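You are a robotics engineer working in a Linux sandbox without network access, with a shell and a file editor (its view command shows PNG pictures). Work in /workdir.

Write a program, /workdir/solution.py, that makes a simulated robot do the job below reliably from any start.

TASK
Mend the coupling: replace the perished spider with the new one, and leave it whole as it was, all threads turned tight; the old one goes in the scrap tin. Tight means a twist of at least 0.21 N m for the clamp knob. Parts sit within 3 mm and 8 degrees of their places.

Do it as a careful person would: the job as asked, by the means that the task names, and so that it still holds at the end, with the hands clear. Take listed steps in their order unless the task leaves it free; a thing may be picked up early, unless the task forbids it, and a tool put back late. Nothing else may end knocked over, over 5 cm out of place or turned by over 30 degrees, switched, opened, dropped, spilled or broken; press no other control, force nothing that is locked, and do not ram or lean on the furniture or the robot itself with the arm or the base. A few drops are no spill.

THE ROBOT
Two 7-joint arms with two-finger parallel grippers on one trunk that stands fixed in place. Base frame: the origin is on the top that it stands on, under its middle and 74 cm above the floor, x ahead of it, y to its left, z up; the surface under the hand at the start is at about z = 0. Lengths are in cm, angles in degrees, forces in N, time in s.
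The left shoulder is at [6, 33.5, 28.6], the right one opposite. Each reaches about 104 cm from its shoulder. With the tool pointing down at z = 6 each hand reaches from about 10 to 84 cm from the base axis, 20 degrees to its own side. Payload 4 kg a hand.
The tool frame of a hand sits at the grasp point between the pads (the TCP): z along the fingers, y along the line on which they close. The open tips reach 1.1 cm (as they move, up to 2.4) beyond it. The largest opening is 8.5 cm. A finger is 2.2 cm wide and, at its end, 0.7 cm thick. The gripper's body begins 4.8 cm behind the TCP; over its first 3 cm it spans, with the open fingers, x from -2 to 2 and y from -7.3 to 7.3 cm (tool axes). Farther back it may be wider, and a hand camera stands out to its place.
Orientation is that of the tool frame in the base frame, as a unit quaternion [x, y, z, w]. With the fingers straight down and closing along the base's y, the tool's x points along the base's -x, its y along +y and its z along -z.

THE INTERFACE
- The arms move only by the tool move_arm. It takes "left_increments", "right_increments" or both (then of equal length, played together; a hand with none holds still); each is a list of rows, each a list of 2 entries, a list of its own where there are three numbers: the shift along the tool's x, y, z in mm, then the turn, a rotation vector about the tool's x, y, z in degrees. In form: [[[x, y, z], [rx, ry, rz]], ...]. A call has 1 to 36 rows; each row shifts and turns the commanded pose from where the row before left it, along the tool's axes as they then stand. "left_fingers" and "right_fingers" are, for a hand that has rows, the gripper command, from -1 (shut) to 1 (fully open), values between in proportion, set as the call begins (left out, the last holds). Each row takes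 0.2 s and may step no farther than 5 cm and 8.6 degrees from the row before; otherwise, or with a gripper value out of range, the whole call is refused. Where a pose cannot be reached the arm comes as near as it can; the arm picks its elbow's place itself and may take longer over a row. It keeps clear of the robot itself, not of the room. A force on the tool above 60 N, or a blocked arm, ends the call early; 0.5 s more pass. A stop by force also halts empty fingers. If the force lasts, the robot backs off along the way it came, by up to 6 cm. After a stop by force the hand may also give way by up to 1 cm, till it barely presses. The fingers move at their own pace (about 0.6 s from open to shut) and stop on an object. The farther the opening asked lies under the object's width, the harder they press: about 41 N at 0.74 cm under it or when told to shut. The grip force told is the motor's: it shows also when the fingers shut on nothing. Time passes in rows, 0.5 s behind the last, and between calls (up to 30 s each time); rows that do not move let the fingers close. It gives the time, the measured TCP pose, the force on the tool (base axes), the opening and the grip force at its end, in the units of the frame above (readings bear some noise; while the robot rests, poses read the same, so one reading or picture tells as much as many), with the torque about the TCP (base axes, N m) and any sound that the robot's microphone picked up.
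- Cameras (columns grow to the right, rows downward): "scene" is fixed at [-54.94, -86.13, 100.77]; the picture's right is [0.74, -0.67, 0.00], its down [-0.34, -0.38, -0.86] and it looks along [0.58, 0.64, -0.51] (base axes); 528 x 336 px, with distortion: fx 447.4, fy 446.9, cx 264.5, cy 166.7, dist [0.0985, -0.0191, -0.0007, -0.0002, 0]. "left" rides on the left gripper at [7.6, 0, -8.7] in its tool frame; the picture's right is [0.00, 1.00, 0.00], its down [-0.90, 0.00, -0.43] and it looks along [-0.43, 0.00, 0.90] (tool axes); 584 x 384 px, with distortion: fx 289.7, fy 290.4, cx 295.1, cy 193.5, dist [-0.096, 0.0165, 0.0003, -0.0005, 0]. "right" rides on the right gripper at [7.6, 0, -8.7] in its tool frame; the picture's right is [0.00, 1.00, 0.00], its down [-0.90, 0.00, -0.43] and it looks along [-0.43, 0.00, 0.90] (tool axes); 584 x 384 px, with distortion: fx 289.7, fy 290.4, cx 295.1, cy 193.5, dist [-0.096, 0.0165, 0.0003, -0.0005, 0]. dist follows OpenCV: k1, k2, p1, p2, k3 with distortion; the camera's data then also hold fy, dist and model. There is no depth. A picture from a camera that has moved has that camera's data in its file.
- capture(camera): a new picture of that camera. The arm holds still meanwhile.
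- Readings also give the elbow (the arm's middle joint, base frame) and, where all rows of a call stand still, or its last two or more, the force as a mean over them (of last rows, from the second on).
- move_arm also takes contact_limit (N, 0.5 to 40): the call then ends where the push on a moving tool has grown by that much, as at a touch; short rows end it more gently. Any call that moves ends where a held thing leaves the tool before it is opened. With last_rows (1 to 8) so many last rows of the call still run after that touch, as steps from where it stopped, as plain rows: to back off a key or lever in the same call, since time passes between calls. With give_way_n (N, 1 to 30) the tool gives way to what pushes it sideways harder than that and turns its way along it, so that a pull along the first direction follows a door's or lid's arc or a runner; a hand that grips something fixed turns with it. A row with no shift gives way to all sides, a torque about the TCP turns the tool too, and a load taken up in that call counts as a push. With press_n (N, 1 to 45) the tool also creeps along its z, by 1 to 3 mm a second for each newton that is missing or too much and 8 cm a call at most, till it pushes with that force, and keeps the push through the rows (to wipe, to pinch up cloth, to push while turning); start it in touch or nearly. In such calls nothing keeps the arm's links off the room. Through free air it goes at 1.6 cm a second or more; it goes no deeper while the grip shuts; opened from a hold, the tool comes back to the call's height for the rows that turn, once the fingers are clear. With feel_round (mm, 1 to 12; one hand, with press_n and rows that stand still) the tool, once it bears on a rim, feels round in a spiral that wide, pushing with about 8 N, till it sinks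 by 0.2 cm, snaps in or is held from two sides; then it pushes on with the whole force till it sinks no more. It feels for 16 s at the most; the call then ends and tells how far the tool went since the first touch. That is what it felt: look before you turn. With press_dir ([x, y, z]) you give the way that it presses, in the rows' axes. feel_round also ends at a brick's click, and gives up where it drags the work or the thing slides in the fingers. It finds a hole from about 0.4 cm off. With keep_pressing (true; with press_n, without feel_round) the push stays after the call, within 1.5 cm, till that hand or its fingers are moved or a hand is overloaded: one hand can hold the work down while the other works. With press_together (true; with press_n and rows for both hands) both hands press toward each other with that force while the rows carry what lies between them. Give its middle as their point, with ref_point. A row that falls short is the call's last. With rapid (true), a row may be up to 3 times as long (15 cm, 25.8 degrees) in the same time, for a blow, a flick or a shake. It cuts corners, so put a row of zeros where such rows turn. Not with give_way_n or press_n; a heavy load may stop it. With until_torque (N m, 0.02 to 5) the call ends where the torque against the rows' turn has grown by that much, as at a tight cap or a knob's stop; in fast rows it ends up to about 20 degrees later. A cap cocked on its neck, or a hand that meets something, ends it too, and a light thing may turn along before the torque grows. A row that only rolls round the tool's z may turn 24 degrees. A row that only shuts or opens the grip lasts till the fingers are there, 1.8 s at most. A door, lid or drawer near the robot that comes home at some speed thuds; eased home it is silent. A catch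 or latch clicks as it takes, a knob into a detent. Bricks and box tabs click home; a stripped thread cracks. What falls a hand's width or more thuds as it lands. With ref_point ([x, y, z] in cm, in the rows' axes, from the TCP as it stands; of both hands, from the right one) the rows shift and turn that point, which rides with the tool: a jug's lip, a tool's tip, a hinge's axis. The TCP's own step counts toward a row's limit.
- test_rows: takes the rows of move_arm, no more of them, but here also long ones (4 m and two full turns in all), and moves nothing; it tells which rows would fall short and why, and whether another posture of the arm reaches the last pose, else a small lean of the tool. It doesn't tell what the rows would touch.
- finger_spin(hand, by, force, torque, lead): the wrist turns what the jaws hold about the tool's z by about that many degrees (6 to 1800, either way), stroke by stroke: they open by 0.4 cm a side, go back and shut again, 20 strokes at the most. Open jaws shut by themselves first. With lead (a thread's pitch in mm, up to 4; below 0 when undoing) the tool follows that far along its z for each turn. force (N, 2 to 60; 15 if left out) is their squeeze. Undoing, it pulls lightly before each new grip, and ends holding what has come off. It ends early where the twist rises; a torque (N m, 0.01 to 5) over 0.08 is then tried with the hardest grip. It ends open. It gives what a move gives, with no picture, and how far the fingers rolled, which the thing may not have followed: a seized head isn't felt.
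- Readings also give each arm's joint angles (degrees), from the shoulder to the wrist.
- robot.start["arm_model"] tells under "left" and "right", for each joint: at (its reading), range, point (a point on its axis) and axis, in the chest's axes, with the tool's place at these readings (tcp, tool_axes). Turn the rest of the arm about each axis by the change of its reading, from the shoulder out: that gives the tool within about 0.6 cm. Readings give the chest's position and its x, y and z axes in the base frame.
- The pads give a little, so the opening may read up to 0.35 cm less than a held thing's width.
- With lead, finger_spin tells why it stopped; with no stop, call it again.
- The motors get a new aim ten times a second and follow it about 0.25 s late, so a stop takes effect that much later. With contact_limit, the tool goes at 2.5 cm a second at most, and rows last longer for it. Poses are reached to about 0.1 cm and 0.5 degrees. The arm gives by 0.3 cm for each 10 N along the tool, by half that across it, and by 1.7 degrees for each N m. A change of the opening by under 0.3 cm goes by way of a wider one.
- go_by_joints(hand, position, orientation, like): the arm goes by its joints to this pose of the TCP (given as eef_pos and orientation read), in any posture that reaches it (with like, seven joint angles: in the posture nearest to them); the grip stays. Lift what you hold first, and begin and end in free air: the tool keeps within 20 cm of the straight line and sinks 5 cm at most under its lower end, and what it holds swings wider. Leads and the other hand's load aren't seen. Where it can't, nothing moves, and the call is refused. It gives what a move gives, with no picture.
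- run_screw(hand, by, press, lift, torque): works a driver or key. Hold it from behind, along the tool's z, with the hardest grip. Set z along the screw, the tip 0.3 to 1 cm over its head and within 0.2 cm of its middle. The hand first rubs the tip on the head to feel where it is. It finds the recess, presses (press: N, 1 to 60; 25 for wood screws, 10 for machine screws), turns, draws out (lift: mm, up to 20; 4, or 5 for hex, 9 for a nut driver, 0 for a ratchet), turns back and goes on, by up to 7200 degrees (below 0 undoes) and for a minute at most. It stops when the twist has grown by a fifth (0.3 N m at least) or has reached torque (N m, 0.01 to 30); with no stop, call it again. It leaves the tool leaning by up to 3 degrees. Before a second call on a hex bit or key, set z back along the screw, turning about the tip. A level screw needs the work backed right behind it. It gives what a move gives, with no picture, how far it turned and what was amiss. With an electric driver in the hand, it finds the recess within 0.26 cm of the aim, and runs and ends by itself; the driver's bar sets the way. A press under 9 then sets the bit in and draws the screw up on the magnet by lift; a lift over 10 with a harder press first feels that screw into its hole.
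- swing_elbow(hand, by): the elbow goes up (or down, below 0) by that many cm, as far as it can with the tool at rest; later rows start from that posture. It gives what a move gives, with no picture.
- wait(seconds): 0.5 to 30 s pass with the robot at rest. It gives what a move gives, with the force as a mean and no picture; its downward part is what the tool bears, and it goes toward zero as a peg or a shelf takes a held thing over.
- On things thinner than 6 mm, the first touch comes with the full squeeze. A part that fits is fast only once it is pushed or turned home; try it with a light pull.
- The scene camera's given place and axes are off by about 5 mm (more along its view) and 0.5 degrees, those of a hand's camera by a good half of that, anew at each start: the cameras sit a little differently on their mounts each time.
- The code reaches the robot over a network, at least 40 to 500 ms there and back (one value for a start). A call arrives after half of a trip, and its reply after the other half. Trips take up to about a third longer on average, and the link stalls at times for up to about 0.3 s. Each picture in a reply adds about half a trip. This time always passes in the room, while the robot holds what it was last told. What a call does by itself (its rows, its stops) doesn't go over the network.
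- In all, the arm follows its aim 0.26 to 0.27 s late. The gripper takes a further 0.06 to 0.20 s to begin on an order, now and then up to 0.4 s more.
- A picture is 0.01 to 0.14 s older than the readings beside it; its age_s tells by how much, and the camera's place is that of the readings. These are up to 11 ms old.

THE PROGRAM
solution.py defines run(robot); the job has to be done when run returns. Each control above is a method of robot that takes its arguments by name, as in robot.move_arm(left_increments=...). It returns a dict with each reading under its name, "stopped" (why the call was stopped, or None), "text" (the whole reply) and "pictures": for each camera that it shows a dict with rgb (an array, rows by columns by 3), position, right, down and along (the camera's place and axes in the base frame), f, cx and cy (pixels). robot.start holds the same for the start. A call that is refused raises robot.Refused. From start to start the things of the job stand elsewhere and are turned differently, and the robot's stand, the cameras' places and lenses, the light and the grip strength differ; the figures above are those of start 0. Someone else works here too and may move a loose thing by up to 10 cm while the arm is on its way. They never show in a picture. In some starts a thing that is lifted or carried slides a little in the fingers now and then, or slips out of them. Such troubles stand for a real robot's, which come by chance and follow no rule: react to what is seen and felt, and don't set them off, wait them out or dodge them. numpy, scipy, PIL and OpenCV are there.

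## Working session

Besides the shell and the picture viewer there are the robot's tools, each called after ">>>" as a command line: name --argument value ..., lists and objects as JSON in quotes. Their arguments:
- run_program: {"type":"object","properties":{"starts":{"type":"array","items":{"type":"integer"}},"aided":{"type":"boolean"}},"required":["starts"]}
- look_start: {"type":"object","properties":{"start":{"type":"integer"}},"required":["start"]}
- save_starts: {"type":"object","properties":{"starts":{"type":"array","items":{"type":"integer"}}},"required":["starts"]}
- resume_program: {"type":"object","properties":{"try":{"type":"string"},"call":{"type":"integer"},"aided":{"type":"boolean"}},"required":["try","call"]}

Start 0 reads:
clock: 0.0
left_eef_pos: [42.46, 45.89, 34.64]
left_orientation: [0.0, 1.0, 0.0, 0.0]
left_contact_force: [0.2, -0.4, 0.9]
left_ft_torque: [0.0, 0.0, -0.03]
left_gripper_width: 8.52
left_grip_force: 0.1
left_joint angles: [0.0, 10.4, 24.2, 88.4, -4.3, 82.2, -155.5]
left_elbow: [13.8, 33.59, 69.91]
right_eef_pos: [45.93, 2.32, 37.4]
right_orientation: [0.001, 1.0, 0.0, 0.0]
right_contact_force: [0.1, -0.6, -0.9]
right_ft_torque: [0.0, 0.03, 0.0]
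right_gripper_width: 8.52
right_grip_force: 0.1
right_joint angles: [40.2, 31.8, -2.5, 50.9, 1.3, 97.3, 137.8]
right_elbow: [23.21, -19.04, 64.33]
chest position: [-0.01, -0.0, 28.58]
chest axes: [[1.0, -0.0004, 0.0], [0.0004, 1.0, 0.0], [0.0, 0.0, 1.0]]
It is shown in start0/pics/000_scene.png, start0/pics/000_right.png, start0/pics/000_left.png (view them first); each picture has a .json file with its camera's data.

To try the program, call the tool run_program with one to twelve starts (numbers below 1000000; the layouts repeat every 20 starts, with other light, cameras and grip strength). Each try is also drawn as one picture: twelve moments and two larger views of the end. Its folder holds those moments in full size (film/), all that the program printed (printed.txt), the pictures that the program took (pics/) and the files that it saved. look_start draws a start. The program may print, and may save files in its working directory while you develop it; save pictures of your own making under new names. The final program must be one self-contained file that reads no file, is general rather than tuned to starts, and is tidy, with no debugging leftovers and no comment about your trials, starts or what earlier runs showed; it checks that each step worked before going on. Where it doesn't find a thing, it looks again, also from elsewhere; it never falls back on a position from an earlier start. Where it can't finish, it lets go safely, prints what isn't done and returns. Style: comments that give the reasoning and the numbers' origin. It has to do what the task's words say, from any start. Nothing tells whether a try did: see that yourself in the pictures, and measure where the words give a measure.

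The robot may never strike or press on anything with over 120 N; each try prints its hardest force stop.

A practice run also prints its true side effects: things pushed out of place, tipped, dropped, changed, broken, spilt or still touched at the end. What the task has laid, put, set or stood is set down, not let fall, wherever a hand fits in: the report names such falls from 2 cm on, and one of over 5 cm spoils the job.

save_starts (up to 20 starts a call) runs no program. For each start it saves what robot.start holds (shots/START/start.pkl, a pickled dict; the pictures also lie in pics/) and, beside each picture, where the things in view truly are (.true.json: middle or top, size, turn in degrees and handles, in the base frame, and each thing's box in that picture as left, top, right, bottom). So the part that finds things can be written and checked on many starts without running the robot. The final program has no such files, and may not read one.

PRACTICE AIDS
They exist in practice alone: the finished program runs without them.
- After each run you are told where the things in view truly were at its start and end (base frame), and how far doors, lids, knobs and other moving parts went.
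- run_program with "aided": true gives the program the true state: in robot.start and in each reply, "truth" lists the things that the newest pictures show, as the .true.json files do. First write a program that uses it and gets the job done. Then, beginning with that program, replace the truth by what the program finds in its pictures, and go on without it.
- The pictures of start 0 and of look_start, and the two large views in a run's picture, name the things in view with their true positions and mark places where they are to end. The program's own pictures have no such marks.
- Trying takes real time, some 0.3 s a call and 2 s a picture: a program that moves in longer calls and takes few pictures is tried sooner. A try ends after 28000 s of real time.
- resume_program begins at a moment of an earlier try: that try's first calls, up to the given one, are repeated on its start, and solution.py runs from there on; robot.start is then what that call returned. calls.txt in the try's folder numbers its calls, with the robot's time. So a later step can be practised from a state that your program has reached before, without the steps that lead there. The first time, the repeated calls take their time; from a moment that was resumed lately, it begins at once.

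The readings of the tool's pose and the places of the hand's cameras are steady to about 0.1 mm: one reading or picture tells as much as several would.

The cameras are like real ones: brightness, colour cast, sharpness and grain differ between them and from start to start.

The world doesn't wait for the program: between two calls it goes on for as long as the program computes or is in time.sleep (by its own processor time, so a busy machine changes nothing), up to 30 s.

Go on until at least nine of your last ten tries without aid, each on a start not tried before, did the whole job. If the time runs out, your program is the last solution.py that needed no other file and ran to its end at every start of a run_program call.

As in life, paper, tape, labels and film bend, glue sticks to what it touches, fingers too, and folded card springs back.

```bash
cd /workdir && ls -laR . | head -50 && cat start0/pics/*.json; nproc; free -g; python3 -c "import cv2, numpy, scipy; print(cv2.__version__, numpy.__version__, scipy.__version__)"
```

```text
.:
total 16
drwxr-xr-x  4 agent agent 4096 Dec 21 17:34 .
drwxr-xr-x 22 root  root  4096 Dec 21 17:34 ..
drwxr-xr-x  2 agent agent 4096 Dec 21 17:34 pics
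drwxr-xr-x  3 agent agent 4096 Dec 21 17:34 start0

./pics:
total 8
drwxr-xr-x 2 agent agent 4096 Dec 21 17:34 .
drwxr-xr-x 4 agent agent 4096 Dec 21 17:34 ..

./start0:
total 12
drwxr-xr-x 3 agent agent 4096 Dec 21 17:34 .
drwxr-xr-x 4 agent agent 4096 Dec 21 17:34 ..
drwxr-xr-x 2 agent agent 4096 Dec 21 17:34 pics

./start0/pics:
total 852
drwxr-xr-x 2 agent agent   4096 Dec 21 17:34 .
drwxr-xr-x 3 agent agent   4096 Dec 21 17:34 ..
-rw-r--r-- 1 agent agent    270 Jan  1  1970 000_left.json
-rw-r--r-- 1 agent agent 289740 Jan  1  1970 000_left.png
-rw-r--r-- 1 agent agent    269 Jan  1  1970 000_right.json
-rw-r--r-- 1 agent agent 298968 Jan  1  1970 000_right.png
-rw-r--r-- 1 agent agent    278 Jan  1  1970 000_scene.json
-rw-r--r-- 1 agent agent 260863 Jan  1  1970 000_scene.png
{"position": [34.87, 45.9, 43.25], "right": [-0.0003, 1.0, 0.0009], "down": [0.9033, -0.0001, 0.4291], "along": [0.4291, 0.0009, -0.9033], "f": 289.7, "cx": 295.1, "cy": 193.5, "fy": 290.4, "dist": [-0.096, 0.0165, 0.0003, -0.0005, 0], "model": "radial", "age_s": 0.033}{"position": [38.31, 2.34, 46.02], "right": [-0.0005, 1.0, 0.0006], "down": [0.9033, 0.0003, 0.4292], "along": [0.4292, 0.0008, -0.9033], "f": 289.7, "cx": 295.1, "cy": 193.5, "fy": 290.4, "dist": [-0.096, 0.0165, 0.0003, -0.0005, 0], "model": "radial", "age_s": 0.025}{"position": [-54.94, -86.13, 100.77], "right": [0.7408, -0.6717, 0.0], "down": [-0.3434, -0.3786, -0.8595], "along": [0.5774, 0.6367, -0.5111], "f": 447.4, "cx": 264.5, "cy": 166.7, "fy": 446.9, "dist": [0.0985, -0.0191, -0.0007, -0.0002, 0], "model": "radial", "age_s": 0.085}2
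               total        used        free      shared  buff/cache   available
Mem:               3           0           3           0           0           3
Swap:              0           0           0
4.12.0 2.3.5 1.16.1
```

View /workdir/start0/pics/000_scene.png

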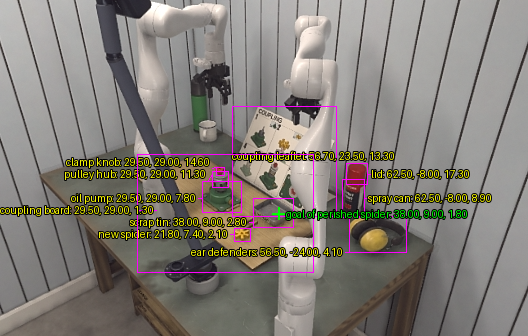

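View /workdir/start0/pics/000_right.png

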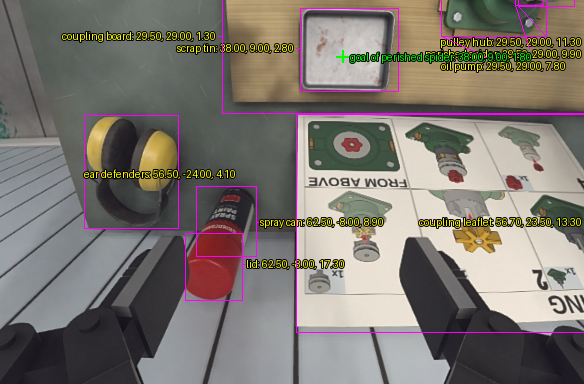

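View /workdir/start0/pics/000_left.png

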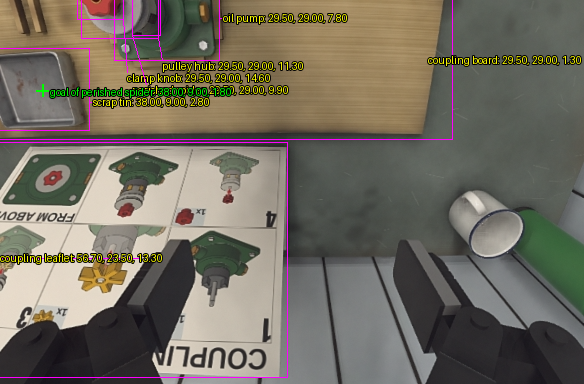

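>>> save_starts --starts '[0,1,2,3,4,5,6,7,8,9,10,11,12,13,14,15,16,17,18,19]'

```text
shots/0: start.pkl, pics/000_scene.true.json, pics/000_right.true.json, pics/000_left.true.json
shots/1: start.pkl, pics/000_scene.true.json, pics/000_right.true.json, pics/000_left.true.json
shots/2: start.pkl, pics/000_scene.true.json, pics/000_right.true.json, pics/000_left.true.json
shots/3: start.pkl, pics/000_scene.true.json, pics/000_right.true.json, pics/000_left.true.json
shots/4: start.pkl, pics/000_scene.true.json, pics/000_right.true.json, pics/000_left.true.json
shots/5: start.pkl, pics/000_scene.true.json, pics/000_right.true.json, pics/000_left.true.json
shots/6: start.pkl, pics/000_scene.true.json, pics/000_right.true.json, pics/000_left.true.json
shots/7: start.pkl, pics/000_scene.true.json, pics/000_right.true.json, pics/000_left.true.json
shots/8: start.pkl, pics/000_scene.true.json, pics/000_right.true.json, pics/000_left.true.json
shots/9: start.pkl, pics/000_scene.true.json, pics/000_right.true.json, pics/000_left.true.json
shots/10: start.pkl, pics/000_scene.true.json, pics/000_right.true.json, pics/000_left.true.json
shots/11: start.pkl, pics/000_scene.true.json, pics/000_right.true.json, pics/000_left.true.json
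shots/12: start.pkl, pics/000_scene.true.json, pics/000_right.true.json, pics/000_left.true.json
shots/13: start.pkl, pics/000_scene.true.json, pics/000_right.true.json, pics/000_left.true.json
shots/14: start.pkl, pics/000_scene.true.json, pics/000_right.true.json, pics/000_left.true.json
shots/15: start.pkl, pics/000_scene.true.json, pics/000_right.true.json, pics/000_left.true.json
shots/16: start.pkl, pics/000_scene.true.json, pics/000_right.true.json, pics/000_left.true.json
shots/17: start.pkl, pics/000_scene.true.json, pics/000_right.true.json, pics/000_left.true.json
shots/18: start.pkl, pics/000_scene.true.json, pics/000_right.true.json, pics/000_left.true.json
shots/19: start.pkl, pics/000_scene.true.json, pics/000_right.true.json, pics/000_left.true.json
```

```bash
cd /workdir && ls -R shots/0; cat shots/0/pics/000_scene.true.json; echo; python3 -c "
import pickle
d=pickle.load(open('shots/0/start.pkl','rb'))
for k,v in d.items():
    if k=='pictures':
        for c,p in v.items(): print(c,{a:(b if a!='rgb' else b.shape) for a,b in p.items()})
    else: print(repr(k),v)
"
```

```text
shots/0:
pics
start.pkl

shots/0/pics:
000_left.json
000_left.png
000_left.true.json
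000_right.json
000_right.png
000_right.true.json
000_scene.json
000_scene.png
000_scene.true.json
{"time_s": 0.0, "things": [{"name": "new spider", "centre": [21.8, 7.4, 2.1], "size": [5.0, 5.3, 1.4], "yaw": 24.0, "tilt": 0, "foot_top_z": [1.4, 2.8], "box": [234, 228, 250, 241]}, {"name": "pulley hub", "centre": [29.5, 29.0, 11.3], "size": [5.7, 5.6, 4.1], "yaw": -90.0, "tilt": 0, "foot_top_z": [9.3, 13.4], "box": [212, 171, 228, 187]}, {"name": "clamp knob", "centre": [29.5, 29.0, 14.6], "size": [3.1, 3.1, 2.4], "yaw": -90.0, "tilt": 0, "foot_top_z": [13.4, 15.8], "box": [216, 167, 224, 175]}, {"name": "perished spider", "centre": [29.5, 29.0, 9.9], "size": [5.0, 5.3, 1.4], "yaw": -90.0, "tilt": 0, "foot_top_z": [9.2, 10.6]}, {"name": "cpl scrap", "top": [38.0, 9.0, 1.8], "size": [11.4, 9.4], "yaw": -90.0}, {"name": "lid", "centre": [62.5, -8.0, 17.3], "size": [6.6, 6.6, 5.1], "yaw": -90.0, "tilt": 0, "foot_top_z": [14.7, 19.9], "box": [346, 163, 367, 184]}, {"name": "spray can", "centre": [62.5, -8.0, 8.9], "size": [6.6, 6.6, 17.9], "yaw": -90.0, "tilt": 0, "foot_top_z": [0.0, 17.9], "box": [342, 179, 364, 217]}, {"name": "scrap tin", "centre": [38.0, 9.0, 2.8], "size": [12.0, 10.0, 2.8], "yaw": -90.0, "tilt": 0, "foot_top_z": [1.4, 4.2], "box": [253, 198, 293, 227]}, {"name": "coupling leaflet", "centre": [56.7, 23.5, 13.3], "size": [42.0, 19.3, 26.5], "yaw": -91.0, "tilt": 0, "foot_top_z": [0.0, 26.5], "box": [232, 106, 336, 216]}, {"name": "oil pump", "centre": [29.5, 29.0, 7.8], "size": [13.0, 10.0, 12.8], "yaw": -90.0, "tilt": 0, "foot_top_z": [1.4, 14.2], "box": [202, 181, 241, 212]}, {"name": "coupling board", "centre": [29.5, 29.0, 1.3], "size": [72.0, 31.0, 2.6], "yaw": -90.0, "tilt": 0, "foot_top_z": [0.0, 2.6], "box": [137, 154, 313, 272]}, {"name": "ear defenders",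 "centre": [56.5, -24.0, 4.1], "size": [12.6, 19.1, 8.2], "yaw": -110.0, "tilt": 0, "foot_top_z": [0.0, 8.2], "handles": [[64.9, -27.1, 1.7]], "box": [349, 216, 406, 252]}]}
'stopped' None
'text' clock: 0.0
left_eef_pos: [42.46, 45.89, 34.64]
left_orientation: [0.0, 1.0, 0.0, 0.0]
left_contact_force: [0.2, -0.4, 0.9]
left_ft_torque: [0.0, 0.0, -0.03]
left_gripper_width: 8.52
left_grip_force: 0.1
left_joint angles: [0.0, 10.4, 24.2, 88.4, -4.3, 82.2, -155.5]
left_elbow: [13.8, 33.59, 69.91]
right_eef_pos: [45.93, 2.32, 37.4]
right_orientation: [0.001, 1.0, 0.0, 0.0]
right_contact_force: [0.1, -0.6, -0.9]
right_ft_torque: [0.0, 0.03, 0.0]
right_gripper_width: 8.52
right_grip_force: 0.1
right_joint angles: [40.2, 31.8, -2.5, 50.9, 1.3, 97.3, 137.8]
right_elbow: [23.21, -19.04, 64.33]
chest position: [-0.01, -0.0, 28.58]
chest axes: [[1.0, -0.0004, 0.0], [0.0004, 1.0, 0.0], [0.0, 0.0, 1.0]]
'clock' 0.0
'left_eef_pos' [42.46, 45.89, 34.64]
'left_orientation' [0.0, 1.0, 0.0, 0.0]
'left_contact_force' [0.2, -0.4, 0.9]
'left_ft_torque' [0.0, 0.0, -0.03]
'left_gripper_width' 8.52
'left_grip_force' 0.1
'left_joint angles' [0.0, 10.4, 24.2, 88.4, -4.3, 82.2, -155.5]
'left_elbow' [13.8, 33.59, 69.91]
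'right_eef_pos' [45.93, 2.32, 37.4]
'right_orientation' [0.001, 1.0, 0.0, 0.0]
'right_contact_force' [0.1, -0.6, -0.9]
'right_ft_torque' [0.0, 0.03, 0.0]
'right_gripper_width' 8.52
'right_grip_force' 0.1
'right_joint angles' [40.2, 31.8, -2.5, 50.9, 1.3, 97.3, 137.8]
'right_elbow' [23.21, -19.04, 64.33]
'chest position' [-0.01, -0.0, 28.58]
'chest axes' [[1.0, -0.0004, 0.0], [0.0004, 1.0, 0.0], [0.0, 0.0, 1.0]]
scene {'position': array([-54.94, -86.13, 100.77]), 'right': array([ 0.7408, -0.6717,  0.    ]), 'down': array([-0.3434, -0.3786, -0.8595]), 'along': array([ 0.5774,  0.6367, -0.5111]), 'f': 447.4, 'cx': 264.5, 'cy': 166.7, 'fy': 446.9, 'dist': array([ 0.0985, -0.0191, -0.0007, -0.0002,  0.    ]), 'model': 'radial', 'age_s': 0.085, 'rgb': (336, 528, 3)}
right {'position': array([38.31,  2.34, 46.02]), 'right': array([-5.e-04,  1.e+00,  6.e-04]), 'down': array([9.033e-01, 3.000e-04, 4.292e-01]), 'along': array([ 4.292e-01,  8.000e-04, -9.033e-01]), 'f': 289.7, 'cx': 295.1, 'cy': 193.5, 'fy': 290.4, 'dist': array([-0.096 ,  0.0165,  0.0003, -0.0005,  0.    ]), 'model': 'radial', 'age_s': 0.025, 'rgb': (384, 584, 3)}
left {'position': array([34.87, 45.9 , 43.25]), 'right': array([-3.e-04,  1.e+00,  9.e-04]), 'down': array([ 9.033e-01, -1.000e-04,  4.291e-01]), 'along': array([ 4.291e-01,  9.000e-04, -9.033e-01]), 'f': 289.7, 'cx': 295.1, 'cy': 193.5, 'fy': 290.4, 'dist': array([-0.096 ,  0.0165,  0.0003, -0.0005,  0.    ]), 'model': 'radial', 'age_s': 0.033, 'rgb': (384, 584, 3)}
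'arm_model' {'left': {'at': [-0.04, 10.36, 24.21, 88.38, -4.27, 82.17, -155.49], 'range': [[-175.0, 175.0], [-126.0, 126.0], [-175.0, 175.0], [2.0, 145.0], [-175.0, 175.0], [-117.0, 117.0], [-175.0, 175.0]], 'point': [[6.0, 33.0, -12.83], [6.0, 33.54, 0.0], [9.78, 34.18, 20.7], [13.82, 33.6, 41.35], [32.87, 41.58, 38.46], [42.43, 45.91, 37.02], [42.44, 45.9, 20.27]], 'axis': [[0.0, 0.0, -1.0], [-0.0008, 1.0, 0.0], [0.1798, 0.0001, 0.9837], [-0.4041, 0.9117, 0.0738], [0.9016, 0.4106, -0.1362], [-0.4145, 0.91, 0.0], [0.0001, 0.0001, -1.0]], 'slides': [False, False, False, False, False, False, False], 'tcp': [42.44, 45.9, 6.07], 'tool_axes': [[-1.0, 0.0004, -0.0001], [0.0004, 1.0, 0.0001], [0.0001, 0.0001, -1.0]]}, 'right': {'at': [40.23, 31.83, -2.51, 50.88, 1.34, 97.31, 137.78], 'range': [[-175.0, 175.0], [-126.0, 126.0], [-175.0, 175.0], [2.0, 145.0], [-175.0, 175.0], [-117.0, 117.0], [-175.0, 175.0]], 'point': [[6.0, -33.0, -12.83], [6.35, -33.41, 0.0], [15.23, -26.73, 17.88], [23.27, -19.09, 35.77], [38.16, -4.74, 38.44], [45.93, 2.33, 39.79], [45.92, 2.35, 23.04]], 'axis': [[0.0, 0.0, 1.0], [-0.6459, 0.7634, 0.0], [-0.4026, -0.3406, -0.8496], [-0.6737, 0.7387, 0.0231], [-0.7348, -0.6662, -0.1274], [-0.6716, 0.7409, 0.0], [-0.0001, -0.0001, 1.0]], 'slides': [False, False, False, False, False, False, False], 'tcp': [45.92, 2.35, 8.84], 'tool_axes': [[-1.0, 0.0005, -0.0001], [0.0005, 1.0, 0.0001], [0.0001, 0.0001, -1.0]]}}
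```

```bash
cd /workdir && python3 -c "
import json,pickle
for s in range(20):
    d=pickle.load(open(f'shots/{s}/start.pkl','rb'))
    print('==',s,'L',d['left_eef_pos'],d['left_orientation'],'R',d['right_eef_pos'],d['right_orientation'],'chest',d['chest position'], 'scene',d['pictures']['scene']['position'],d['pictures']['scene']['rgb'].shape,d['pictures']['left']['rgb'].shape,d['pictures']['left']['f'])
    th={}
    for c in ['scene','left','right']:
        for t in json.load(open(f'shots/{s}/pics/000_{c}.true.json'))['things']: th[t['name']]=t
    for n,t in th.items():
        print('   ',n,t.get('centre',t.get('top')),t['size'],t['yaw'],t.get('foot_top_z'))
"
```

```text
== 0 L [42.46, 45.89, 34.64] [0.0, 1.0, 0.0, 0.0] R [45.93, 2.32, 37.4] [0.001, 1.0, 0.0, 0.0] chest [-0.01, -0.0, 28.58] scene [-54.94 -86.13 100.77] (336, 528, 3) (384, 584, 3) 289.7
    new spider [21.8, 7.4, 2.1] [5.0, 5.3, 1.4] 24.0 [1.4, 2.8]
    pulley hub [29.5, 29.0, 11.3] [5.7, 5.6, 4.1] -90.0 [9.3, 13.4]
    clamp knob [29.5, 29.0, 14.6] [3.1, 3.1, 2.4] -90.0 [13.4, 15.8]
    perished spider [29.5, 29.0, 9.9] [5.0, 5.3, 1.4] -90.0 [9.2, 10.6]
    cpl scrap [38.0, 9.0, 1.8] [11.4, 9.4] -90.0 None
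    lid [62.5, -8.0, 17.3] [6.6, 6.6, 5.1] -90.0 [14.7, 19.9]
    spray can [62.5, -8.0, 8.9] [6.6, 6.6, 17.9] -90.0 [0.0, 17.9]
    scrap tin [38.0, 9.0, 2.8] [12.0, 10.0, 2.8] -90.0 [1.4, 4.2]
    coupling leaflet [56.7, 23.5, 13.3] [42.0, 19.3, 26.5] -91.0 [0.0, 26.5]
    oil pump [29.5, 29.0, 7.8] [13.0, 10.0, 12.8] -90.0 [1.4, 14.2]
    coupling board [29.5, 29.0, 1.3] [72.0, 31.0, 2.6] -90.0 [0.0, 2.6]
    ear defenders [56.5, -24.0, 4.1] [12.6, 19.1, 8.2] -110.0 [0.0, 8.2]
== 1 L [40.06, 48.1, 42.64] [0.0, 1.0, 0.0, 0.0] R [37.61, 1.33, 34.74] [0.0, 1.0, 0.0, 0.0] chest [-0.01, 0.02, 28.57] scene [-39.69 -58.65  81.18] (336, 528, 3) (384, 584, 3) 289.7
    new spider [17.8, 17.2, 2.1] [5.0, 5.3, 1.4] -136.0 [1.4, 2.8]
    pulley hub [29.5, 29.0, 11.3] [5.7, 5.6, 4.1] -90.0 [9.3, 13.4]
    clamp knob [29.5, 29.0, 14.6] [3.1, 3.1, 2.4] -90.0 [13.4, 15.8]
    perished spider [29.5, 29.0, 9.9] [5.0, 5.3, 1.4] -90.0 [9.2, 10.6]
    cpl scrap [38.0, 9.0, 1.8] [11.4, 9.4] -90.0 None
    lid [62.5, -8.0, 17.3] [6.6, 6.6, 5.1] -90.0 [14.7, 19.9]
    scrap tin [38.0, 9.0, 2.8] [12.0, 10.0, 2.8] -90.0 [1.4, 4.2]
    spray can [62.5, -8.0, 8.9] [6.6, 6.6, 17.9] -90.0 [0.0, 17.9]
    coupling leaflet [57.0, 27.4, 13.3] [42.0, 19.3, 26.5] -92.0 [0.0, 26.5]
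    oil pump [29.5, 29.0, 7.8] [13.0, 10.0, 12.8] -90.0 [1.4, 14.2]
    ear defenders [56.5, -24.0, 4.1] [12.6, 19.1, 8.2] -110.0 [0.0, 8.2]
    coupling board [29.5, 29.0, 1.3] [72.0, 31.0, 2.6] -90.0 [0.0, 2.6]
== 2 L [35.96, 40.75, 43.86] [0.0, 1.0, 0.0, 0.0] R [37.58, -1.89, 31.42] [0.0, 1.0, 0.0, 0.0] chest [0.01, 0.01, 28.58] scene [-1.000e-02 -9.516e+01  4.550e+01] (336, 528, 3) (384, 584, 3) 289.7
    new spider [24.7, 0.6, 2.1] [5.0, 5.3, 1.4] 122.0 [1.4, 2.8]
    pulley hub [34.5, 24.0, 11.3] [5.7, 5.6, 4.1] -90.0 [9.3, 13.4]
    clamp knob [34.5, 24.0, 14.6] [3.1, 3.1, 2.4] -90.0 [13.4, 15.8]
    perished spider [34.5, 24.0, 9.9] [5.0, 5.3, 1.4] -90.0 [9.2, 10.6]
    cpl scrap [41.9, 2.9, 1.8] [11.4, 9.4] 47.0 None
    scrap tin [41.9, 2.9, 2.8] [12.0, 10.0, 2.8] 47.0 [1.4, 4.2]
    lid [67.5, -13.0, 17.3] [6.6, 6.6, 5.1] -90.0 [14.7, 19.9]
    oil pump [34.5, 24.0, 7.8] [13.0, 10.0, 12.8] -90.0 [1.4, 14.2]
    spray can [67.5, -13.0, 8.9] [6.6, 6.6, 17.9] -90.0 [0.0, 17.9]
    coupling board [34.5, 24.0, 1.3] [72.0, 31.0, 2.6] -90.0 [0.0, 2.6]
    coupling leaflet [62.5, 24.8, 13.3] [42.0, 19.3, 26.5] -88.0 [0.0, 26.5]
    ear defenders [61.5, -29.0, 4.1] [12.6, 19.1, 8.2] -110.0 [0.0, 8.2]
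== 3 L [42.38, 45.02, 37.63] [0.0, 1.0, 0.0, 0.0] R [37.53, 2.76, 35.51] [0.0, 1.0, 0.001, 0.0] chest [-0.02, 0.01, 28.58] scene [-34.09 -33.7   35.47] (336, 528, 3) (384, 584, 3) 289.7
    new spider [24.0, 6.1, 2.1] [5.0, 5.3, 1.4] -30.0 [1.4, 2.8]
    pulley hub [29.5, 29.0, 11.3] [5.7, 5.6, 4.1] -90.0 [9.3, 13.4]
    clamp knob [29.5, 29.0, 14.6] [3.1, 3.1, 2.4] -90.0 [13.4, 15.8]
    perished spider [29.5, 29.0, 9.9] [5.0, 5.3, 1.4] -90.0 [9.2, 10.6]
    cpl scrap [38.0, 9.0, 1.8] [11.4, 9.4] -90.0 None
    lid [62.5, -8.0, 17.3] [6.6, 6.6, 5.1] -90.0 [14.7, 19.9]
    scrap tin [38.0, 9.0, 2.8] [12.0, 10.0, 2.8] -90.0 [1.4, 4.2]
    coupling leaflet [58.0, 34.8, 13.3] [42.0, 19.3, 26.5] -90.0 [0.0, 26.5]
    spray can [62.5, -8.0, 8.9] [6.6, 6.6, 17.9] -90.0 [0.0, 17.9]
    oil pump [29.5, 29.0, 7.8] [13.0, 10.0, 12.8] -90.0 [1.4, 14.2]
    coupling board [29.5, 29.0, 1.3] [72.0, 31.0, 2.6] -90.0 [0.0, 2.6]
    ear defenders [56.5, -24.0, 4.1] [12.6, 19.1, 8.2] -110.0 [0.0, 8.2]
== 4 L [42.06, 64.74, 33.83] [0.0, 1.0, 0.0, 0.0] R [45.95, 2.05, 36.13] [0.0, 1.0, 0.0, 0.0] chest [-0.0, 0.0, 28.59] scene [-24.6  -33.24  35.31] (336, 528, 3) (384, 584, 3) 289.7
    new spider [39.1, 23.0, 2.1] [5.0, 5.3, 1.4] 100.0 [1.4, 2.8]
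    pulley hub [29.5, 29.0, 11.3] [5.7, 5.6, 4.1] -90.0 [9.3, 13.4]
    clamp knob [29.5, 29.0, 14.6] [3.1, 3.1, 2.4] -90.0 [13.4, 15.8]
    perished spider [29.5, 29.0, 9.9] [5.0, 5.3, 1.4] -90.0 [9.2, 10.6]
    cpl scrap [38.0, 9.0, 1.8] [11.4, 9.4] -90.0 None
    lid [62.5, -8.0, 17.3] [6.6, 6.6, 5.1] -90.0 [14.7, 19.9]
    flask cup [61.5, 87.0, 23.2] [7.4, 7.2, 6.6] -90.0 [19.9, 26.5]
    spray can [62.5, -8.0, 8.9] [6.6, 6.6, 17.9] -90.0 [0.0, 17.9]
    scrap tin [38.0, 9.0, 2.8] [12.0, 10.0, 2.8] -90.0 [1.4, 4.2]
    enamel mug [57.5, 76.0, 4.0] [11.8, 8.6, 8.0] -140.0 [0.0, 8.0]
    vacuum flask [61.5, 87.0, 12.7] [7.6, 7.6, 25.3] -90.0 [0.0, 25.3]
    coupling leaflet [56.3, 39.2, 13.3] [42.0, 19.3, 26.5] -90.0 [0.0, 26.5]
    ear defenders [56.5, -24.0, 4.1] [12.6, 19.1, 8.2] -110.0 [0.0, 8.2]
== 5 L [41.94, 56.09, 36.93] [0.0, 1.0, 0.0, 0.0] R [37.59, 1.41, 31.39] [0.0, 1.0, 0.0, 0.0] chest [-0.0, 0.01, 28.57] scene [-56.71 -53.    47.22] (336, 528, 3) (384, 584, 3) 289.7
    new spider [26.9, 1.3, 2.1] [5.0, 5.3, 1.4] -49.0 [1.4, 2.8]
    pulley hub [29.5, 29.0, 11.3] [5.7, 5.6, 4.1] -90.0 [9.3, 13.4]
    clamp knob [29.5, 29.0, 14.6] [3.1, 3.1, 2.4] -90.0 [13.4, 15.8]
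    perished spider [29.5, 29.0, 9.9] [5.0, 5.3, 1.4] -90.0 [9.2, 10.6]
    cpl scrap [38.0, 9.0, 1.8] [11.4, 9.4] -90.0 None
    lid [62.5, -8.0, 17.3] [6.6, 6.6, 5.1] -90.0 [14.7, 19.9]
    scrap tin [38.0, 9.0, 2.8] [12.0, 10.0, 2.8] -90.0 [1.4, 4.2]
    spray can [62.5, -8.0, 8.9] [6.6, 6.6, 17.9] -90.0 [0.0, 17.9]
    flask cup [61.5, 87.0, 23.2] [7.4, 7.2, 6.6] -90.0 [19.9, 26.5]
    oil pump [29.5, 29.0, 7.8] [13.0, 10.0, 12.8] -90.0 [1.4, 14.2]
    ear defenders [56.5, -24.0, 4.1] [12.6, 19.1, 8.2] -110.0 [0.0, 8.2]
    coupling leaflet [56.7, 30.1, 13.3] [42.0, 19.3, 26.5] -91.0 [0.0, 26.5]
    coupling board [29.5, 29.0, 1.3] [72.0, 31.0, 2.6] -90.0 [0.0, 2.6]
    enamel mug [57.5, 76.0, 4.0] [11.8, 8.6, 8.0] -140.0 [0.0, 8.0]
    vacuum flask [61.5, 87.0, 12.7] [7.6, 7.6, 25.3] -90.0 [0.0, 25.3]
== 6 L [35.2, 41.39, 42.16] [0.0, 1.0, 0.0, 0.0] R [37.1, 6.29, 31.41] [0.0, 1.0, 0.0, 0.0] chest [-0.0, 0.02, 28.59] scene [-11.33 -45.78  48.  ] (336, 528, 3) (384, 584, 3) 289.7
    new spider [21.9, 13.7, 2.1] [5.0, 5.3, 1.4] -88.0 [1.4, 2.8]
    pulley hub [29.5, 29.0, 11.3] [5.7, 5.6, 4.1] -90.0 [9.3, 13.4]
    clamp knob [29.5, 29.0, 14.6] [3.1, 3.1, 2.4] -90.0 [13.4, 15.8]
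    perished spider [29.5, 29.0, 9.9] [5.0, 5.3, 1.4] -90.0 [9.2, 10.6]
    cpl scrap [38.0, 9.0, 1.8] [11.4, 9.4] -90.0 None
    scrap tin [38.0, 9.0, 2.8] [12.0, 10.0, 2.8] -90.0 [1.4, 4.2]
    lid [62.5, -8.0, 17.3] [6.6, 6.6, 5.1] -90.0 [14.7, 19.9]
    coupling leaflet [57.1, 23.8, 13.3] [42.0, 19.3, 26.5] -88.0 [0.0, 26.5]
    oil pump [29.5, 29.0, 7.8] [13.0, 10.0, 12.8] -90.0 [1.4, 14.2]
    spray can [62.5, -8.0, 8.9] [6.6, 6.6, 17.9] -90.0 [0.0, 17.9]
    coupling board [29.5, 29.0, 1.3] [72.0, 31.0, 2.6] -90.0 [0.0, 2.6]
    ear defenders [56.5, -24.0, 4.1] [12.6, 19.1, 8.2] -110.0 [0.0, 8.2]
== 7 L [41.44, 50.74, 37.71] [0.0, 1.0, 0.0, 0.0] R [37.54, 2.19, 35.1] [0.001, 1.0, 0.0, 0.0] chest [0.0, 0.0, 28.59] scene [-41.7  -64.87  60.17] (336, 528, 3) (384, 584, 3) 289.7
    new spider [20.4, 15.3, 2.1] [5.0, 5.3, 1.4] -8.0 [1.4, 2.8]
    pulley hub [29.5, 29.0, 11.3] [5.7, 5.6, 4.1] -90.0 [9.3, 13.4]
    clamp knob [29.5, 29.0, 14.6] [3.1, 3.1, 2.4] -90.0 [13.4, 15.8]
    perished spider [29.5, 29.0, 9.9] [5.0, 5.3, 1.4] -90.0 [9.2, 10.6]
    cpl scrap [38.0, 9.0, 1.8] [11.4, 9.4] -90.0 None
    lid [62.5, -8.0, 17.3] [6.6, 6.6, 5.1] -90.0 [14.7, 19.9]
    scrap tin [38.0, 9.0, 2.8] [12.0, 10.0, 2.8] -90.0 [1.4, 4.2]
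    spray can [62.5, -8.0, 8.9] [6.6, 6.6, 17.9] -90.0 [0.0, 17.9]
    coupling leaflet [57.6, 29.5, 13.3] [42.0, 19.3, 26.5] -92.0 [0.0, 26.5]
    oil pump [29.5, 29.0, 7.8] [13.0, 10.0, 12.8] -90.0 [1.4, 14.2]
    ear defenders [56.5, -24.0, 4.1] [12.6, 19.1, 8.2] -110.0 [0.0, 8.2]
    flask cup [61.5, 87.0, 23.2] [7.4, 7.2, 6.6] -90.0 [19.9, 26.5]
    coupling board [29.5, 29.0, 1.3] [72.0, 31.0, 2.6] -90.0 [0.0, 2.6]
== 8 L [45.6, -5.88, 37.82] [0.001, 1.0, 0.0, 0.0] R [34.1, -52.61, 39.23] [0.0, 1.0, 0.001, 0.001] chest [-0.01, -0.01, 28.58] scene [ -35.71 -125.07   46.21] (336, 528, 3) (384, 584, 3) 289.7
    new spider [28.5, -38.2, 2.1] [5.0, 5.3, 1.4] 76.0 [1.4, 2.8]
    pulley hub [34.5, -26.0, 11.3] [5.7, 5.6, 4.1] -90.0 [9.3, 13.4]
    clamp knob [34.5, -26.0, 14.6] [3.1, 3.1, 2.4] -90.0 [13.4, 15.8]
    perished spider [34.5, -26.0, 9.9] [5.0, 5.3, 1.4] -90.0 [9.2, 10.6]
    cpl scrap [38.5, -51.1, 1.8] [11.4, 9.4] 19.0 None
    scrap tin [38.5, -51.1, 2.8] [12.0, 10.0, 2.8] 19.0 [1.4, 4.2]
    oil pump [34.5, -26.0, 7.8] [13.0, 10.0, 12.8] -90.0 [1.4, 14.2]
    coupling leaflet [61.9, -29.5, 13.3] [42.0, 19.3, 26.5] -91.0 [0.0, 26.5]
    lid [67.5, -63.0, 17.3] [6.6, 6.6, 5.1] -90.0 [14.7, 19.9]
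    coupling board [34.5, -26.0, 1.3] [72.0, 31.0, 2.6] -90.0 [0.0, 2.6]
== 9 L [31.81, 44.03, 44.01] [0.0, 1.0, 0.0, 0.0] R [37.3, 4.79, 31.41] [0.0, 1.0, 0.0, 0.0] chest [0.0, -0.0, 28.58] scene [-22.66 -41.33  45.97] (336, 528, 3) (384, 584, 3) 289.7
    new spider [21.6, 8.2, 2.1] [5.0, 5.3, 1.4] 4.0 [1.4, 2.8]
    pulley hub [29.5, 29.0, 11.3] [5.7, 5.6, 4.1] -90.0 [9.3, 13.4]
    clamp knob [29.5, 29.0, 14.6] [3.1, 3.1, 2.4] -90.0 [13.4, 15.8]
    perished spider [29.5, 29.0, 9.9] [5.0, 5.3, 1.4] -90.0 [9.2, 10.6]
    cpl scrap [38.0, 9.0, 1.8] [11.4, 9.4] -90.0 None
    scrap tin [38.0, 9.0, 2.8] [12.0, 10.0, 2.8] -90.0 [1.4, 4.2]
    lid [62.5, -8.0, 17.3] [6.6, 6.6, 5.1] -90.0 [14.7, 19.9]
    spray can [62.5, -8.0, 8.9] [6.6, 6.6, 17.9] -90.0 [0.0, 17.9]
    oil pump [29.5, 29.0, 7.8] [13.0, 10.0, 12.8] -90.0 [1.4, 14.2]
    coupling board [29.5, 29.0, 1.3] [72.0, 31.0, 2.6] -90.0 [0.0, 2.6]
    ear defenders [56.5, -24.0, 4.1] [12.6, 19.1, 8.2] -110.0 [0.0, 8.2]
    coupling leaflet [58.7, 35.3, 13.3] [42.0, 19.3, 26.5] -90.0 [0.0, 26.5]
== 10 L [30.53, 44.95, 41.79] [0.001, 1.0, 0.0, 0.0] R [37.46, 3.49, 31.41] [0.0, 1.0, 0.0, 0.0] chest [0.01, 0.01, 28.58] scene [-34.43 -62.68  69.13] (336, 528, 3) (384, 584, 3) 289.7
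    new spider [27.5, 1.3, 2.1] [5.0, 5.3, 1.4] 81.0 [1.4, 2.8]
    pulley hub [29.5, 29.0, 11.3] [5.7, 5.6, 4.1] -90.0 [9.3, 13.4]
    clamp knob [29.5, 29.0, 14.6] [3.1, 3.1, 2.4] -90.0 [13.4, 15.8]
    perished spider [29.5, 29.0, 9.9] [5.0, 5.3, 1.4] -90.0 [9.2, 10.6]
    cpl scrap [38.0, 9.0, 1.8] [11.4, 9.4] -90.0 None
    scrap tin [38.0, 9.0, 2.8] [12.0, 10.0, 2.8] -90.0 [1.4, 4.2]
    lid [62.5, -8.0, 17.3] [6.6, 6.6, 5.1] -90.0 [14.7, 19.9]
    coupling leaflet [57.4, 22.5, 13.3] [42.0, 19.3, 26.5] -89.0 [0.0, 26.5]
    spray can [62.5, -8.0, 8.9] [6.6, 6.6, 17.9] -90.0 [0.0, 17.9]
    oil pump [29.5, 29.0, 7.8] [13.0, 10.0, 12.8] -90.0 [1.4, 14.2]
    coupling board [29.5, 29.0, 1.3] [72.0, 31.0, 2.6] -90.0 [0.0, 2.6]
    ear defenders [56.5, -24.0, 4.1] [12.6, 19.1, 8.2] -110.0 [0.0, 8.2]
== 11 L [30.6, 44.9, 42.34] [0.0, 1.0, 0.0, 0.0] R [37.58, 1.83, 31.45] [0.001, 1.0, 0.001, 0.0] chest [0.02, 0.01, 28.57] scene [-30.74 -36.58  44.93] (336, 528, 3) (384, 584, 3) 289.7
    new spider [24.8, 3.0, 2.1] [5.0, 5.3, 1.4] 131.0 [1.4, 2.8]
    pulley hub [29.5, 29.0, 11.3] [5.7, 5.6, 4.1] -90.0 [9.3, 13.4]
    clamp knob [29.5, 29.0, 14.6] [3.1, 3.1, 2.4] -90.0 [13.4, 15.8]
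    perished spider [29.5, 29.0, 9.9] [5.0, 5.3, 1.4] -90.0 [9.2, 10.6]
    cpl scrap [38.0, 9.0, 1.8] [11.4, 9.4] -90.0 None
    lid [62.5, -8.0, 17.3] [6.6, 6.6, 5.1] -90.0 [14.7, 19.9]
    scrap tin [38.0, 9.0, 2.8] [12.0, 10.0, 2.8] -90.0 [1.4, 4.2]
    spray can [62.5, -8.0, 8.9] [6.6, 6.6, 17.9] -90.0 [0.0, 17.9]
    oil pump [29.5, 29.0, 7.8] [13.0, 10.0, 12.8] -90.0 [1.4, 14.2]
    ear defenders [56.5, -24.0, 4.1] [12.6, 19.1, 8.2] -110.0 [0.0, 8.2]
    coupling board [29.5, 29.0, 1.3] [72.0, 31.0, 2.6] -90.0 [0.0, 2.6]
    coupling leaflet [56.6, 33.6, 13.3] [42.0, 19.3, 26.5] -91.0 [0.0, 26.5]
== 12 L [38.96, 42.24, 34.17] [0.0, 1.0, 0.0, 0.0] R [37.64, 0.15, 31.4] [0.0, 1.0, 0.001, 0.0] chest [-0.01, 0.0, 28.58] scene [-18.33  86.57  42.73] (336, 528, 3) (384, 584, 3) 289.7
    new spider [26.5, 17.5, 2.1] [5.0, 5.3, 1.4] -63.0 [1.4, 2.8]
    pulley hub [29.5, 29.0, 11.3] [5.7, 5.6, 4.1] -90.0 [9.3, 13.4]
    clamp knob [29.5, 29.0, 14.6] [3.1, 3.1, 2.4] -90.0 [13.4, 15.8]
    perished spider [29.5, 29.0, 9.9] [5.0, 5.3, 1.4] -90.0 [9.2, 10.6]
    cpl scrap [38.0, 9.0, 1.8] [11.4, 9.4] -90.0 None
    lid [62.5, -8.0, 17.3] [6.6, 6.6, 5.1] -90.0 [14.7, 19.9]
    scrap tin [38.0, 9.0, 2.8] [12.0, 10.0, 2.8] -90.0 [1.4, 4.2]
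    oil pump [29.5, 29.0, 7.8] [13.0, 10.0, 12.8] -90.0 [1.4, 14.2]
    spray can [62.5, -8.0, 8.9] [6.6, 6.6, 17.9] -90.0 [0.0, 17.9]
    coupling leaflet [57.2, 25.2, 13.3] [42.0, 19.3, 26.5] -93.0 [0.0, 26.5]
    coupling board [29.5, 29.0, 1.3] [72.0, 31.0, 2.6] -90.0 [0.0, 2.6]
    ear defenders [56.5, -24.0, 4.1] [12.6, 19.1, 8.2] -110.0 [0.0, 8.2]
== 13 L [31.61, 33.39, 41.0] [0.0, 1.0, 0.0, 0.0] R [37.63, 0.27, 31.4] [0.001, 1.0, 0.0, 0.0] chest [-0.01, 0.01, 28.58] scene [ -7.43 -31.79  82.11] (336, 528, 3) (384, 584, 3) 289.7
    new spider [18.9, 25.0, 2.1] [5.0, 5.3, 1.4] 99.0 [1.4, 2.8]
    pulley hub [29.5, 29.0, 11.3] [5.7, 5.6, 4.1] -90.0 [9.3, 13.4]
    clamp knob [29.5, 29.0, 14.6] [3.1, 3.1, 2.4] -90.0 [13.4, 15.8]
    perished spider [29.5, 29.0, 9.9] [5.0, 5.3, 1.4] -90.0 [9.2, 10.6]
    cpl scrap [38.0, 9.0, 1.8] [11.4, 9.4] -90.0 None
    lid [62.5, -8.0, 17.3] [6.6, 6.6, 5.1] -90.0 [14.7, 19.9]
    scrap tin [38.0, 9.0, 2.8] [12.0, 10.0, 2.8] -90.0 [1.4, 4.2]
    spray can [62.5, -8.0, 8.9] [6.6, 6.6, 17.9] -90.0 [0.0, 17.9]
    oil pump [29.5, 29.0, 7.8] [13.0, 10.0, 12.8] -90.0 [1.4, 14.2]
    ear defenders [56.5, -24.0, 4.1] [12.6, 19.1, 8.2] -110.0 [0.0, 8.2]
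    coupling board [29.5, 29.0, 1.3] [72.0, 31.0, 2.6] -90.0 [0.0, 2.6]
    coupling leaflet [57.2, 29.2, 13.3] [42.0, 19.3, 26.5] -91.0 [0.0, 26.5]
== 14 L [37.61, -0.81, 44.39] [0.0, 1.0, 0.0, 0.0] R [44.16, -51.65, 38.68] [0.0, 1.0, 0.0, 0.0] chest [-0.0, 0.01, 28.57] scene [-20.27  37.61  55.83] (336, 528, 3) (384, 584, 3) 289.7
    new spider [21.1, -33.2, 2.1] [5.0, 5.3, 1.4] 103.0 [1.4, 2.8]
    pulley hub [29.5, -21.0, 11.3] [5.7, 5.6, 4.1] -90.0 [9.3, 13.4]
    clamp knob [29.5, -21.0, 14.6] [3.1, 3.1, 2.4] -90.0 [13.4, 15.8]
    perished spider [29.5, -21.0, 9.9] [5.0, 5.3, 1.4] -90.0 [9.2, 10.6]
    cpl scrap [35.3, -43.9, 1.8] [11.4, 9.4] 50.0 None
    lid [62.5, -58.0, 17.3] [6.6, 6.6, 5.1] -90.0 [14.7, 19.9]
    spray can [62.5, -58.0, 8.9] [6.6, 6.6, 17.9] -90.0 [0.0, 17.9]
    scrap tin [35.3, -43.9, 2.8] [12.0, 10.0, 2.8] 50.0 [1.4, 4.2]
    ear defenders [56.5, -74.0, 4.1] [12.6, 19.1, 8.2] -110.0 [0.0, 8.2]
    coupling leaflet [56.8, -19.9, 13.3] [42.0, 19.3, 26.5] -90.0 [0.0, 26.5]
== 15 L [37.94, 38.97, 35.35] [0.0, 1.0, 0.0, 0.001] R [37.26, 5.1, 38.79] [0.0, 1.0, 0.0, 0.0] chest [-0.01, 0.0, 28.57] scene [-40.12 -67.69  64.87] (336, 528, 3) (384, 584, 3) 289.7
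    new spider [21.5, 16.3, 2.1] [5.0, 5.3, 1.4] 76.0 [1.4, 2.8]
    pulley hub [29.5, 29.0, 11.3] [5.7, 5.6, 4.1] -90.0 [9.3, 13.4]
    clamp knob [29.5, 29.0, 14.6] [3.1, 3.1, 2.4] -90.0 [13.4, 15.8]
    perished spider [29.5, 29.0, 9.9] [5.0, 5.3, 1.4] -90.0 [9.2, 10.6]
    cpl scrap [38.0, 9.0, 1.8] [11.4, 9.4] -90.0 None
    oil pump [29.5, 29.0, 7.8] [13.0, 10.0, 12.8] -90.0 [1.4, 14.2]
    coupling leaflet [57.8, 27.7, 13.3] [42.0, 19.3, 26.5] -90.0 [0.0, 26.5]
    lid [62.5, -8.0, 17.3] [6.6, 6.6, 5.1] -90.0 [14.7, 19.9]
    scrap tin [38.0, 9.0, 2.8] [12.0, 10.0, 2.8] -90.0 [1.4, 4.2]
    coupling board [29.5, 29.0, 1.3] [72.0, 31.0, 2.6] -90.0 [0.0, 2.6]
    spray can [62.5, -8.0, 8.9] [6.6, 6.6, 17.9] -90.0 [0.0, 17.9]
== 16 L [33.17, 43.03, 43.65] [0.0, 1.0, 0.0, 0.0] R [36.91, 7.16, 40.32] [0.0, 1.0, 0.0, 0.0] chest [-0.0, -0.01, 28.6] scene [-22.93 -40.83  51.91] (336, 528, 3) (384, 584, 3) 289.7
    new spider [22.5, 3.2, 2.1] [5.0, 5.3, 1.4] -30.0 [1.4, 2.8]
    pulley hub [29.5, 29.0, 11.3] [5.7, 5.6, 4.1] -90.0 [9.3, 13.4]
    clamp knob [29.5, 29.0, 14.6] [3.1, 3.1, 2.4] -90.0 [13.4, 15.8]
    perished spider [29.5, 29.0, 9.9] [5.0, 5.3, 1.4] -90.0 [9.2, 10.6]
    cpl scrap [38.0, 9.0, 1.8] [11.4, 9.4] -90.0 None
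    lid [62.5, -8.0, 17.3] [6.6, 6.6, 5.1] -90.0 [14.7, 19.9]
    scrap tin [38.0, 9.0, 2.8] [12.0, 10.0, 2.8] -90.0 [1.4, 4.2]
    oil pump [29.5, 29.0, 7.8] [13.0, 10.0, 12.8] -90.0 [1.4, 14.2]
    coupling leaflet [57.9, 34.2, 13.3] [42.0, 19.3, 26.5] -88.0 [0.0, 26.5]
    spray can [62.5, -8.0, 8.9] [6.6, 6.6, 17.9] -90.0 [0.0, 17.9]
== 17 L [42.12, 46.43, 36.02] [0.0, 1.0, 0.0, 0.0] R [37.21, 5.6, 31.42] [0.0, 1.0, 0.0, 0.0] chest [0.02, 0.01, 28.59] scene [-4.98 85.12 69.43] (336, 528, 3) (384, 584, 3) 289.7
    new spider [22.8, 15.4, 2.1] [5.0, 5.3, 1.4] 162.0 [1.4, 2.8]
    pulley hub [29.5, 29.0, 11.3] [5.7, 5.6, 4.1] -90.0 [9.3, 13.4]
    clamp knob [29.5, 29.0, 14.6] [3.1, 3.1, 2.4] -90.0 [13.4, 15.8]
    perished spider [29.5, 29.0, 9.9] [5.0, 5.3, 1.4] -90.0 [9.2, 10.6]
    cpl scrap [38.0, 9.0, 1.8] [11.4, 9.4] -90.0 None
    scrap tin [38.0, 9.0, 2.8] [12.0, 10.0, 2.8] -90.0 [1.4, 4.2]
    lid [62.5, -8.0, 17.3] [6.6, 6.6, 5.1] -90.0 [14.7, 19.9]
    coupling leaflet [57.6, 27.7, 13.3] [42.0, 19.3, 26.5] -89.0 [0.0, 26.5]
    oil pump [29.5, 29.0, 7.8] [13.0, 10.0, 12.8] -90.0 [1.4, 14.2]
    spray can [62.5, -8.0, 8.9] [6.6, 6.6, 17.9] -90.0 [0.0, 17.9]
    coupling board [29.5, 29.0, 1.3] [72.0, 31.0, 2.6] -90.0 [0.0, 2.6]
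    ear defenders [56.5, -24.0, 4.1] [12.6, 19.1, 8.2] -110.0 [0.0, 8.2]
== 18 L [42.92, 45.71, 36.75] [0.0, 1.0, 0.0, 0.0] R [37.16, 5.99, 31.41] [0.0, 1.0, 0.0, 0.0] chest [0.01, 0.01, 28.56] scene [-32.55 -34.07  44.99] (336, 528, 3) (384, 584, 3) 289.7
    new spider [19.1, 20.7, 2.1] [5.0, 5.3, 1.4] -24.0 [1.4, 2.8]
    pulley hub [29.5, 29.0, 11.3] [5.7, 5.6, 4.1] -90.0 [9.3, 13.4]
    clamp knob [29.5, 29.0, 14.6] [3.1, 3.1, 2.4] -90.0 [13.4, 15.8]
    perished spider [29.5, 29.0, 9.9] [5.0, 5.3, 1.4] -90.0 [9.2, 10.6]
    cpl scrap [38.0, 9.0, 1.8] [11.4, 9.4] -90.0 None
    scrap tin [38.0, 9.0, 2.8] [12.0, 10.0, 2.8] -90.0 [1.4, 4.2]
    lid [62.5, -8.0, 17.3] [6.6, 6.6, 5.1] -90.0 [14.7, 19.9]
    oil pump [29.5, 29.0, 7.8] [13.0, 10.0, 12.8] -90.0 [1.4, 14.2]
    coupling leaflet [58.1, 26.9, 13.3] [42.0, 19.3, 26.5] -92.0 [0.0, 26.5]
    spray can [62.5, -8.0, 8.9] [6.6, 6.6, 17.9] -90.0 [0.0, 17.9]
    coupling board [29.5, 29.0, 1.3] [72.0, 31.0, 2.6] -90.0 [0.0, 2.6]
    ear defenders [56.5, -24.0, 4.1] [12.6, 19.1, 8.2] -110.0 [0.0, 8.2]
== 19 L [41.95, 49.97, 41.67] [0.0, 1.0, 0.0, 0.0] R [36.98, 7.03, 34.79] [0.0, 1.0, 0.0, 0.0] chest [-0.0, 0.01, 28.57] scene [-13.67 -45.04  50.44] (336, 528, 3) (384, 584, 3) 289.7
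    new spider [24.6, 1.5, 2.1] [5.0, 5.3, 1.4] 62.0 [1.4, 2.8]
    pulley hub [29.5, 29.0, 11.3] [5.7, 5.6, 4.1] -90.0 [9.3, 13.4]
    clamp knob [29.5, 29.0, 14.6] [3.1, 3.1, 2.4] -90.0 [13.4, 15.8]
    perished spider [29.5, 29.0, 9.9] [5.0, 5.3, 1.4] -90.0 [9.2, 10.6]
    cpl scrap [38.0, 9.0, 1.8] [11.4, 9.4] -90.0 None
    scrap tin [38.0, 9.0, 2.8] [12.0, 10.0, 2.8] -90.0 [1.4, 4.2]
    lid [62.5, -8.0, 17.3] [6.6, 6.6, 5.1] -90.0 [14.7, 19.9]
    oil pump [29.5, 29.0, 7.8] [13.0, 10.0, 12.8] -90.0 [1.4, 14.2]
    spray can [62.5, -8.0, 8.9] [6.6, 6.6, 17.9] -90.0 [0.0, 17.9]
    coupling leaflet [56.7, 31.9, 13.3] [42.0, 19.3, 26.5] -90.0 [0.0, 26.5]
    coupling board [29.5, 29.0, 1.3] [72.0, 31.0, 2.6] -90.0 [0.0, 2.6]
```

```bash
cd /workdir && mkdir -p tmp && python3 -c "
import pickle,cv2,numpy as np
for part in range(2):
  ims=[]
  for s in range(part*10,part*10+10):
    d=pickle.load(open(f'shots/{s}/start.pkl','rb'))
    im=d['pictures']['scene']['rgb'][:,:,::-1].copy()
    im=cv2.resize(im,(528,336))
    cv2.putText(im,str(s),(5,25),0,0.8,(0,255,255),2)
    ims.append(im)
  ims+= [np.zeros_like(ims[0])]*2
  cv2.imwrite(f'tmp/scenes{part}.png',np.vstack([np.hstack(ims[i*3:i*3+3]) for i in range(4)]))
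"
```

```text
(no output)
```

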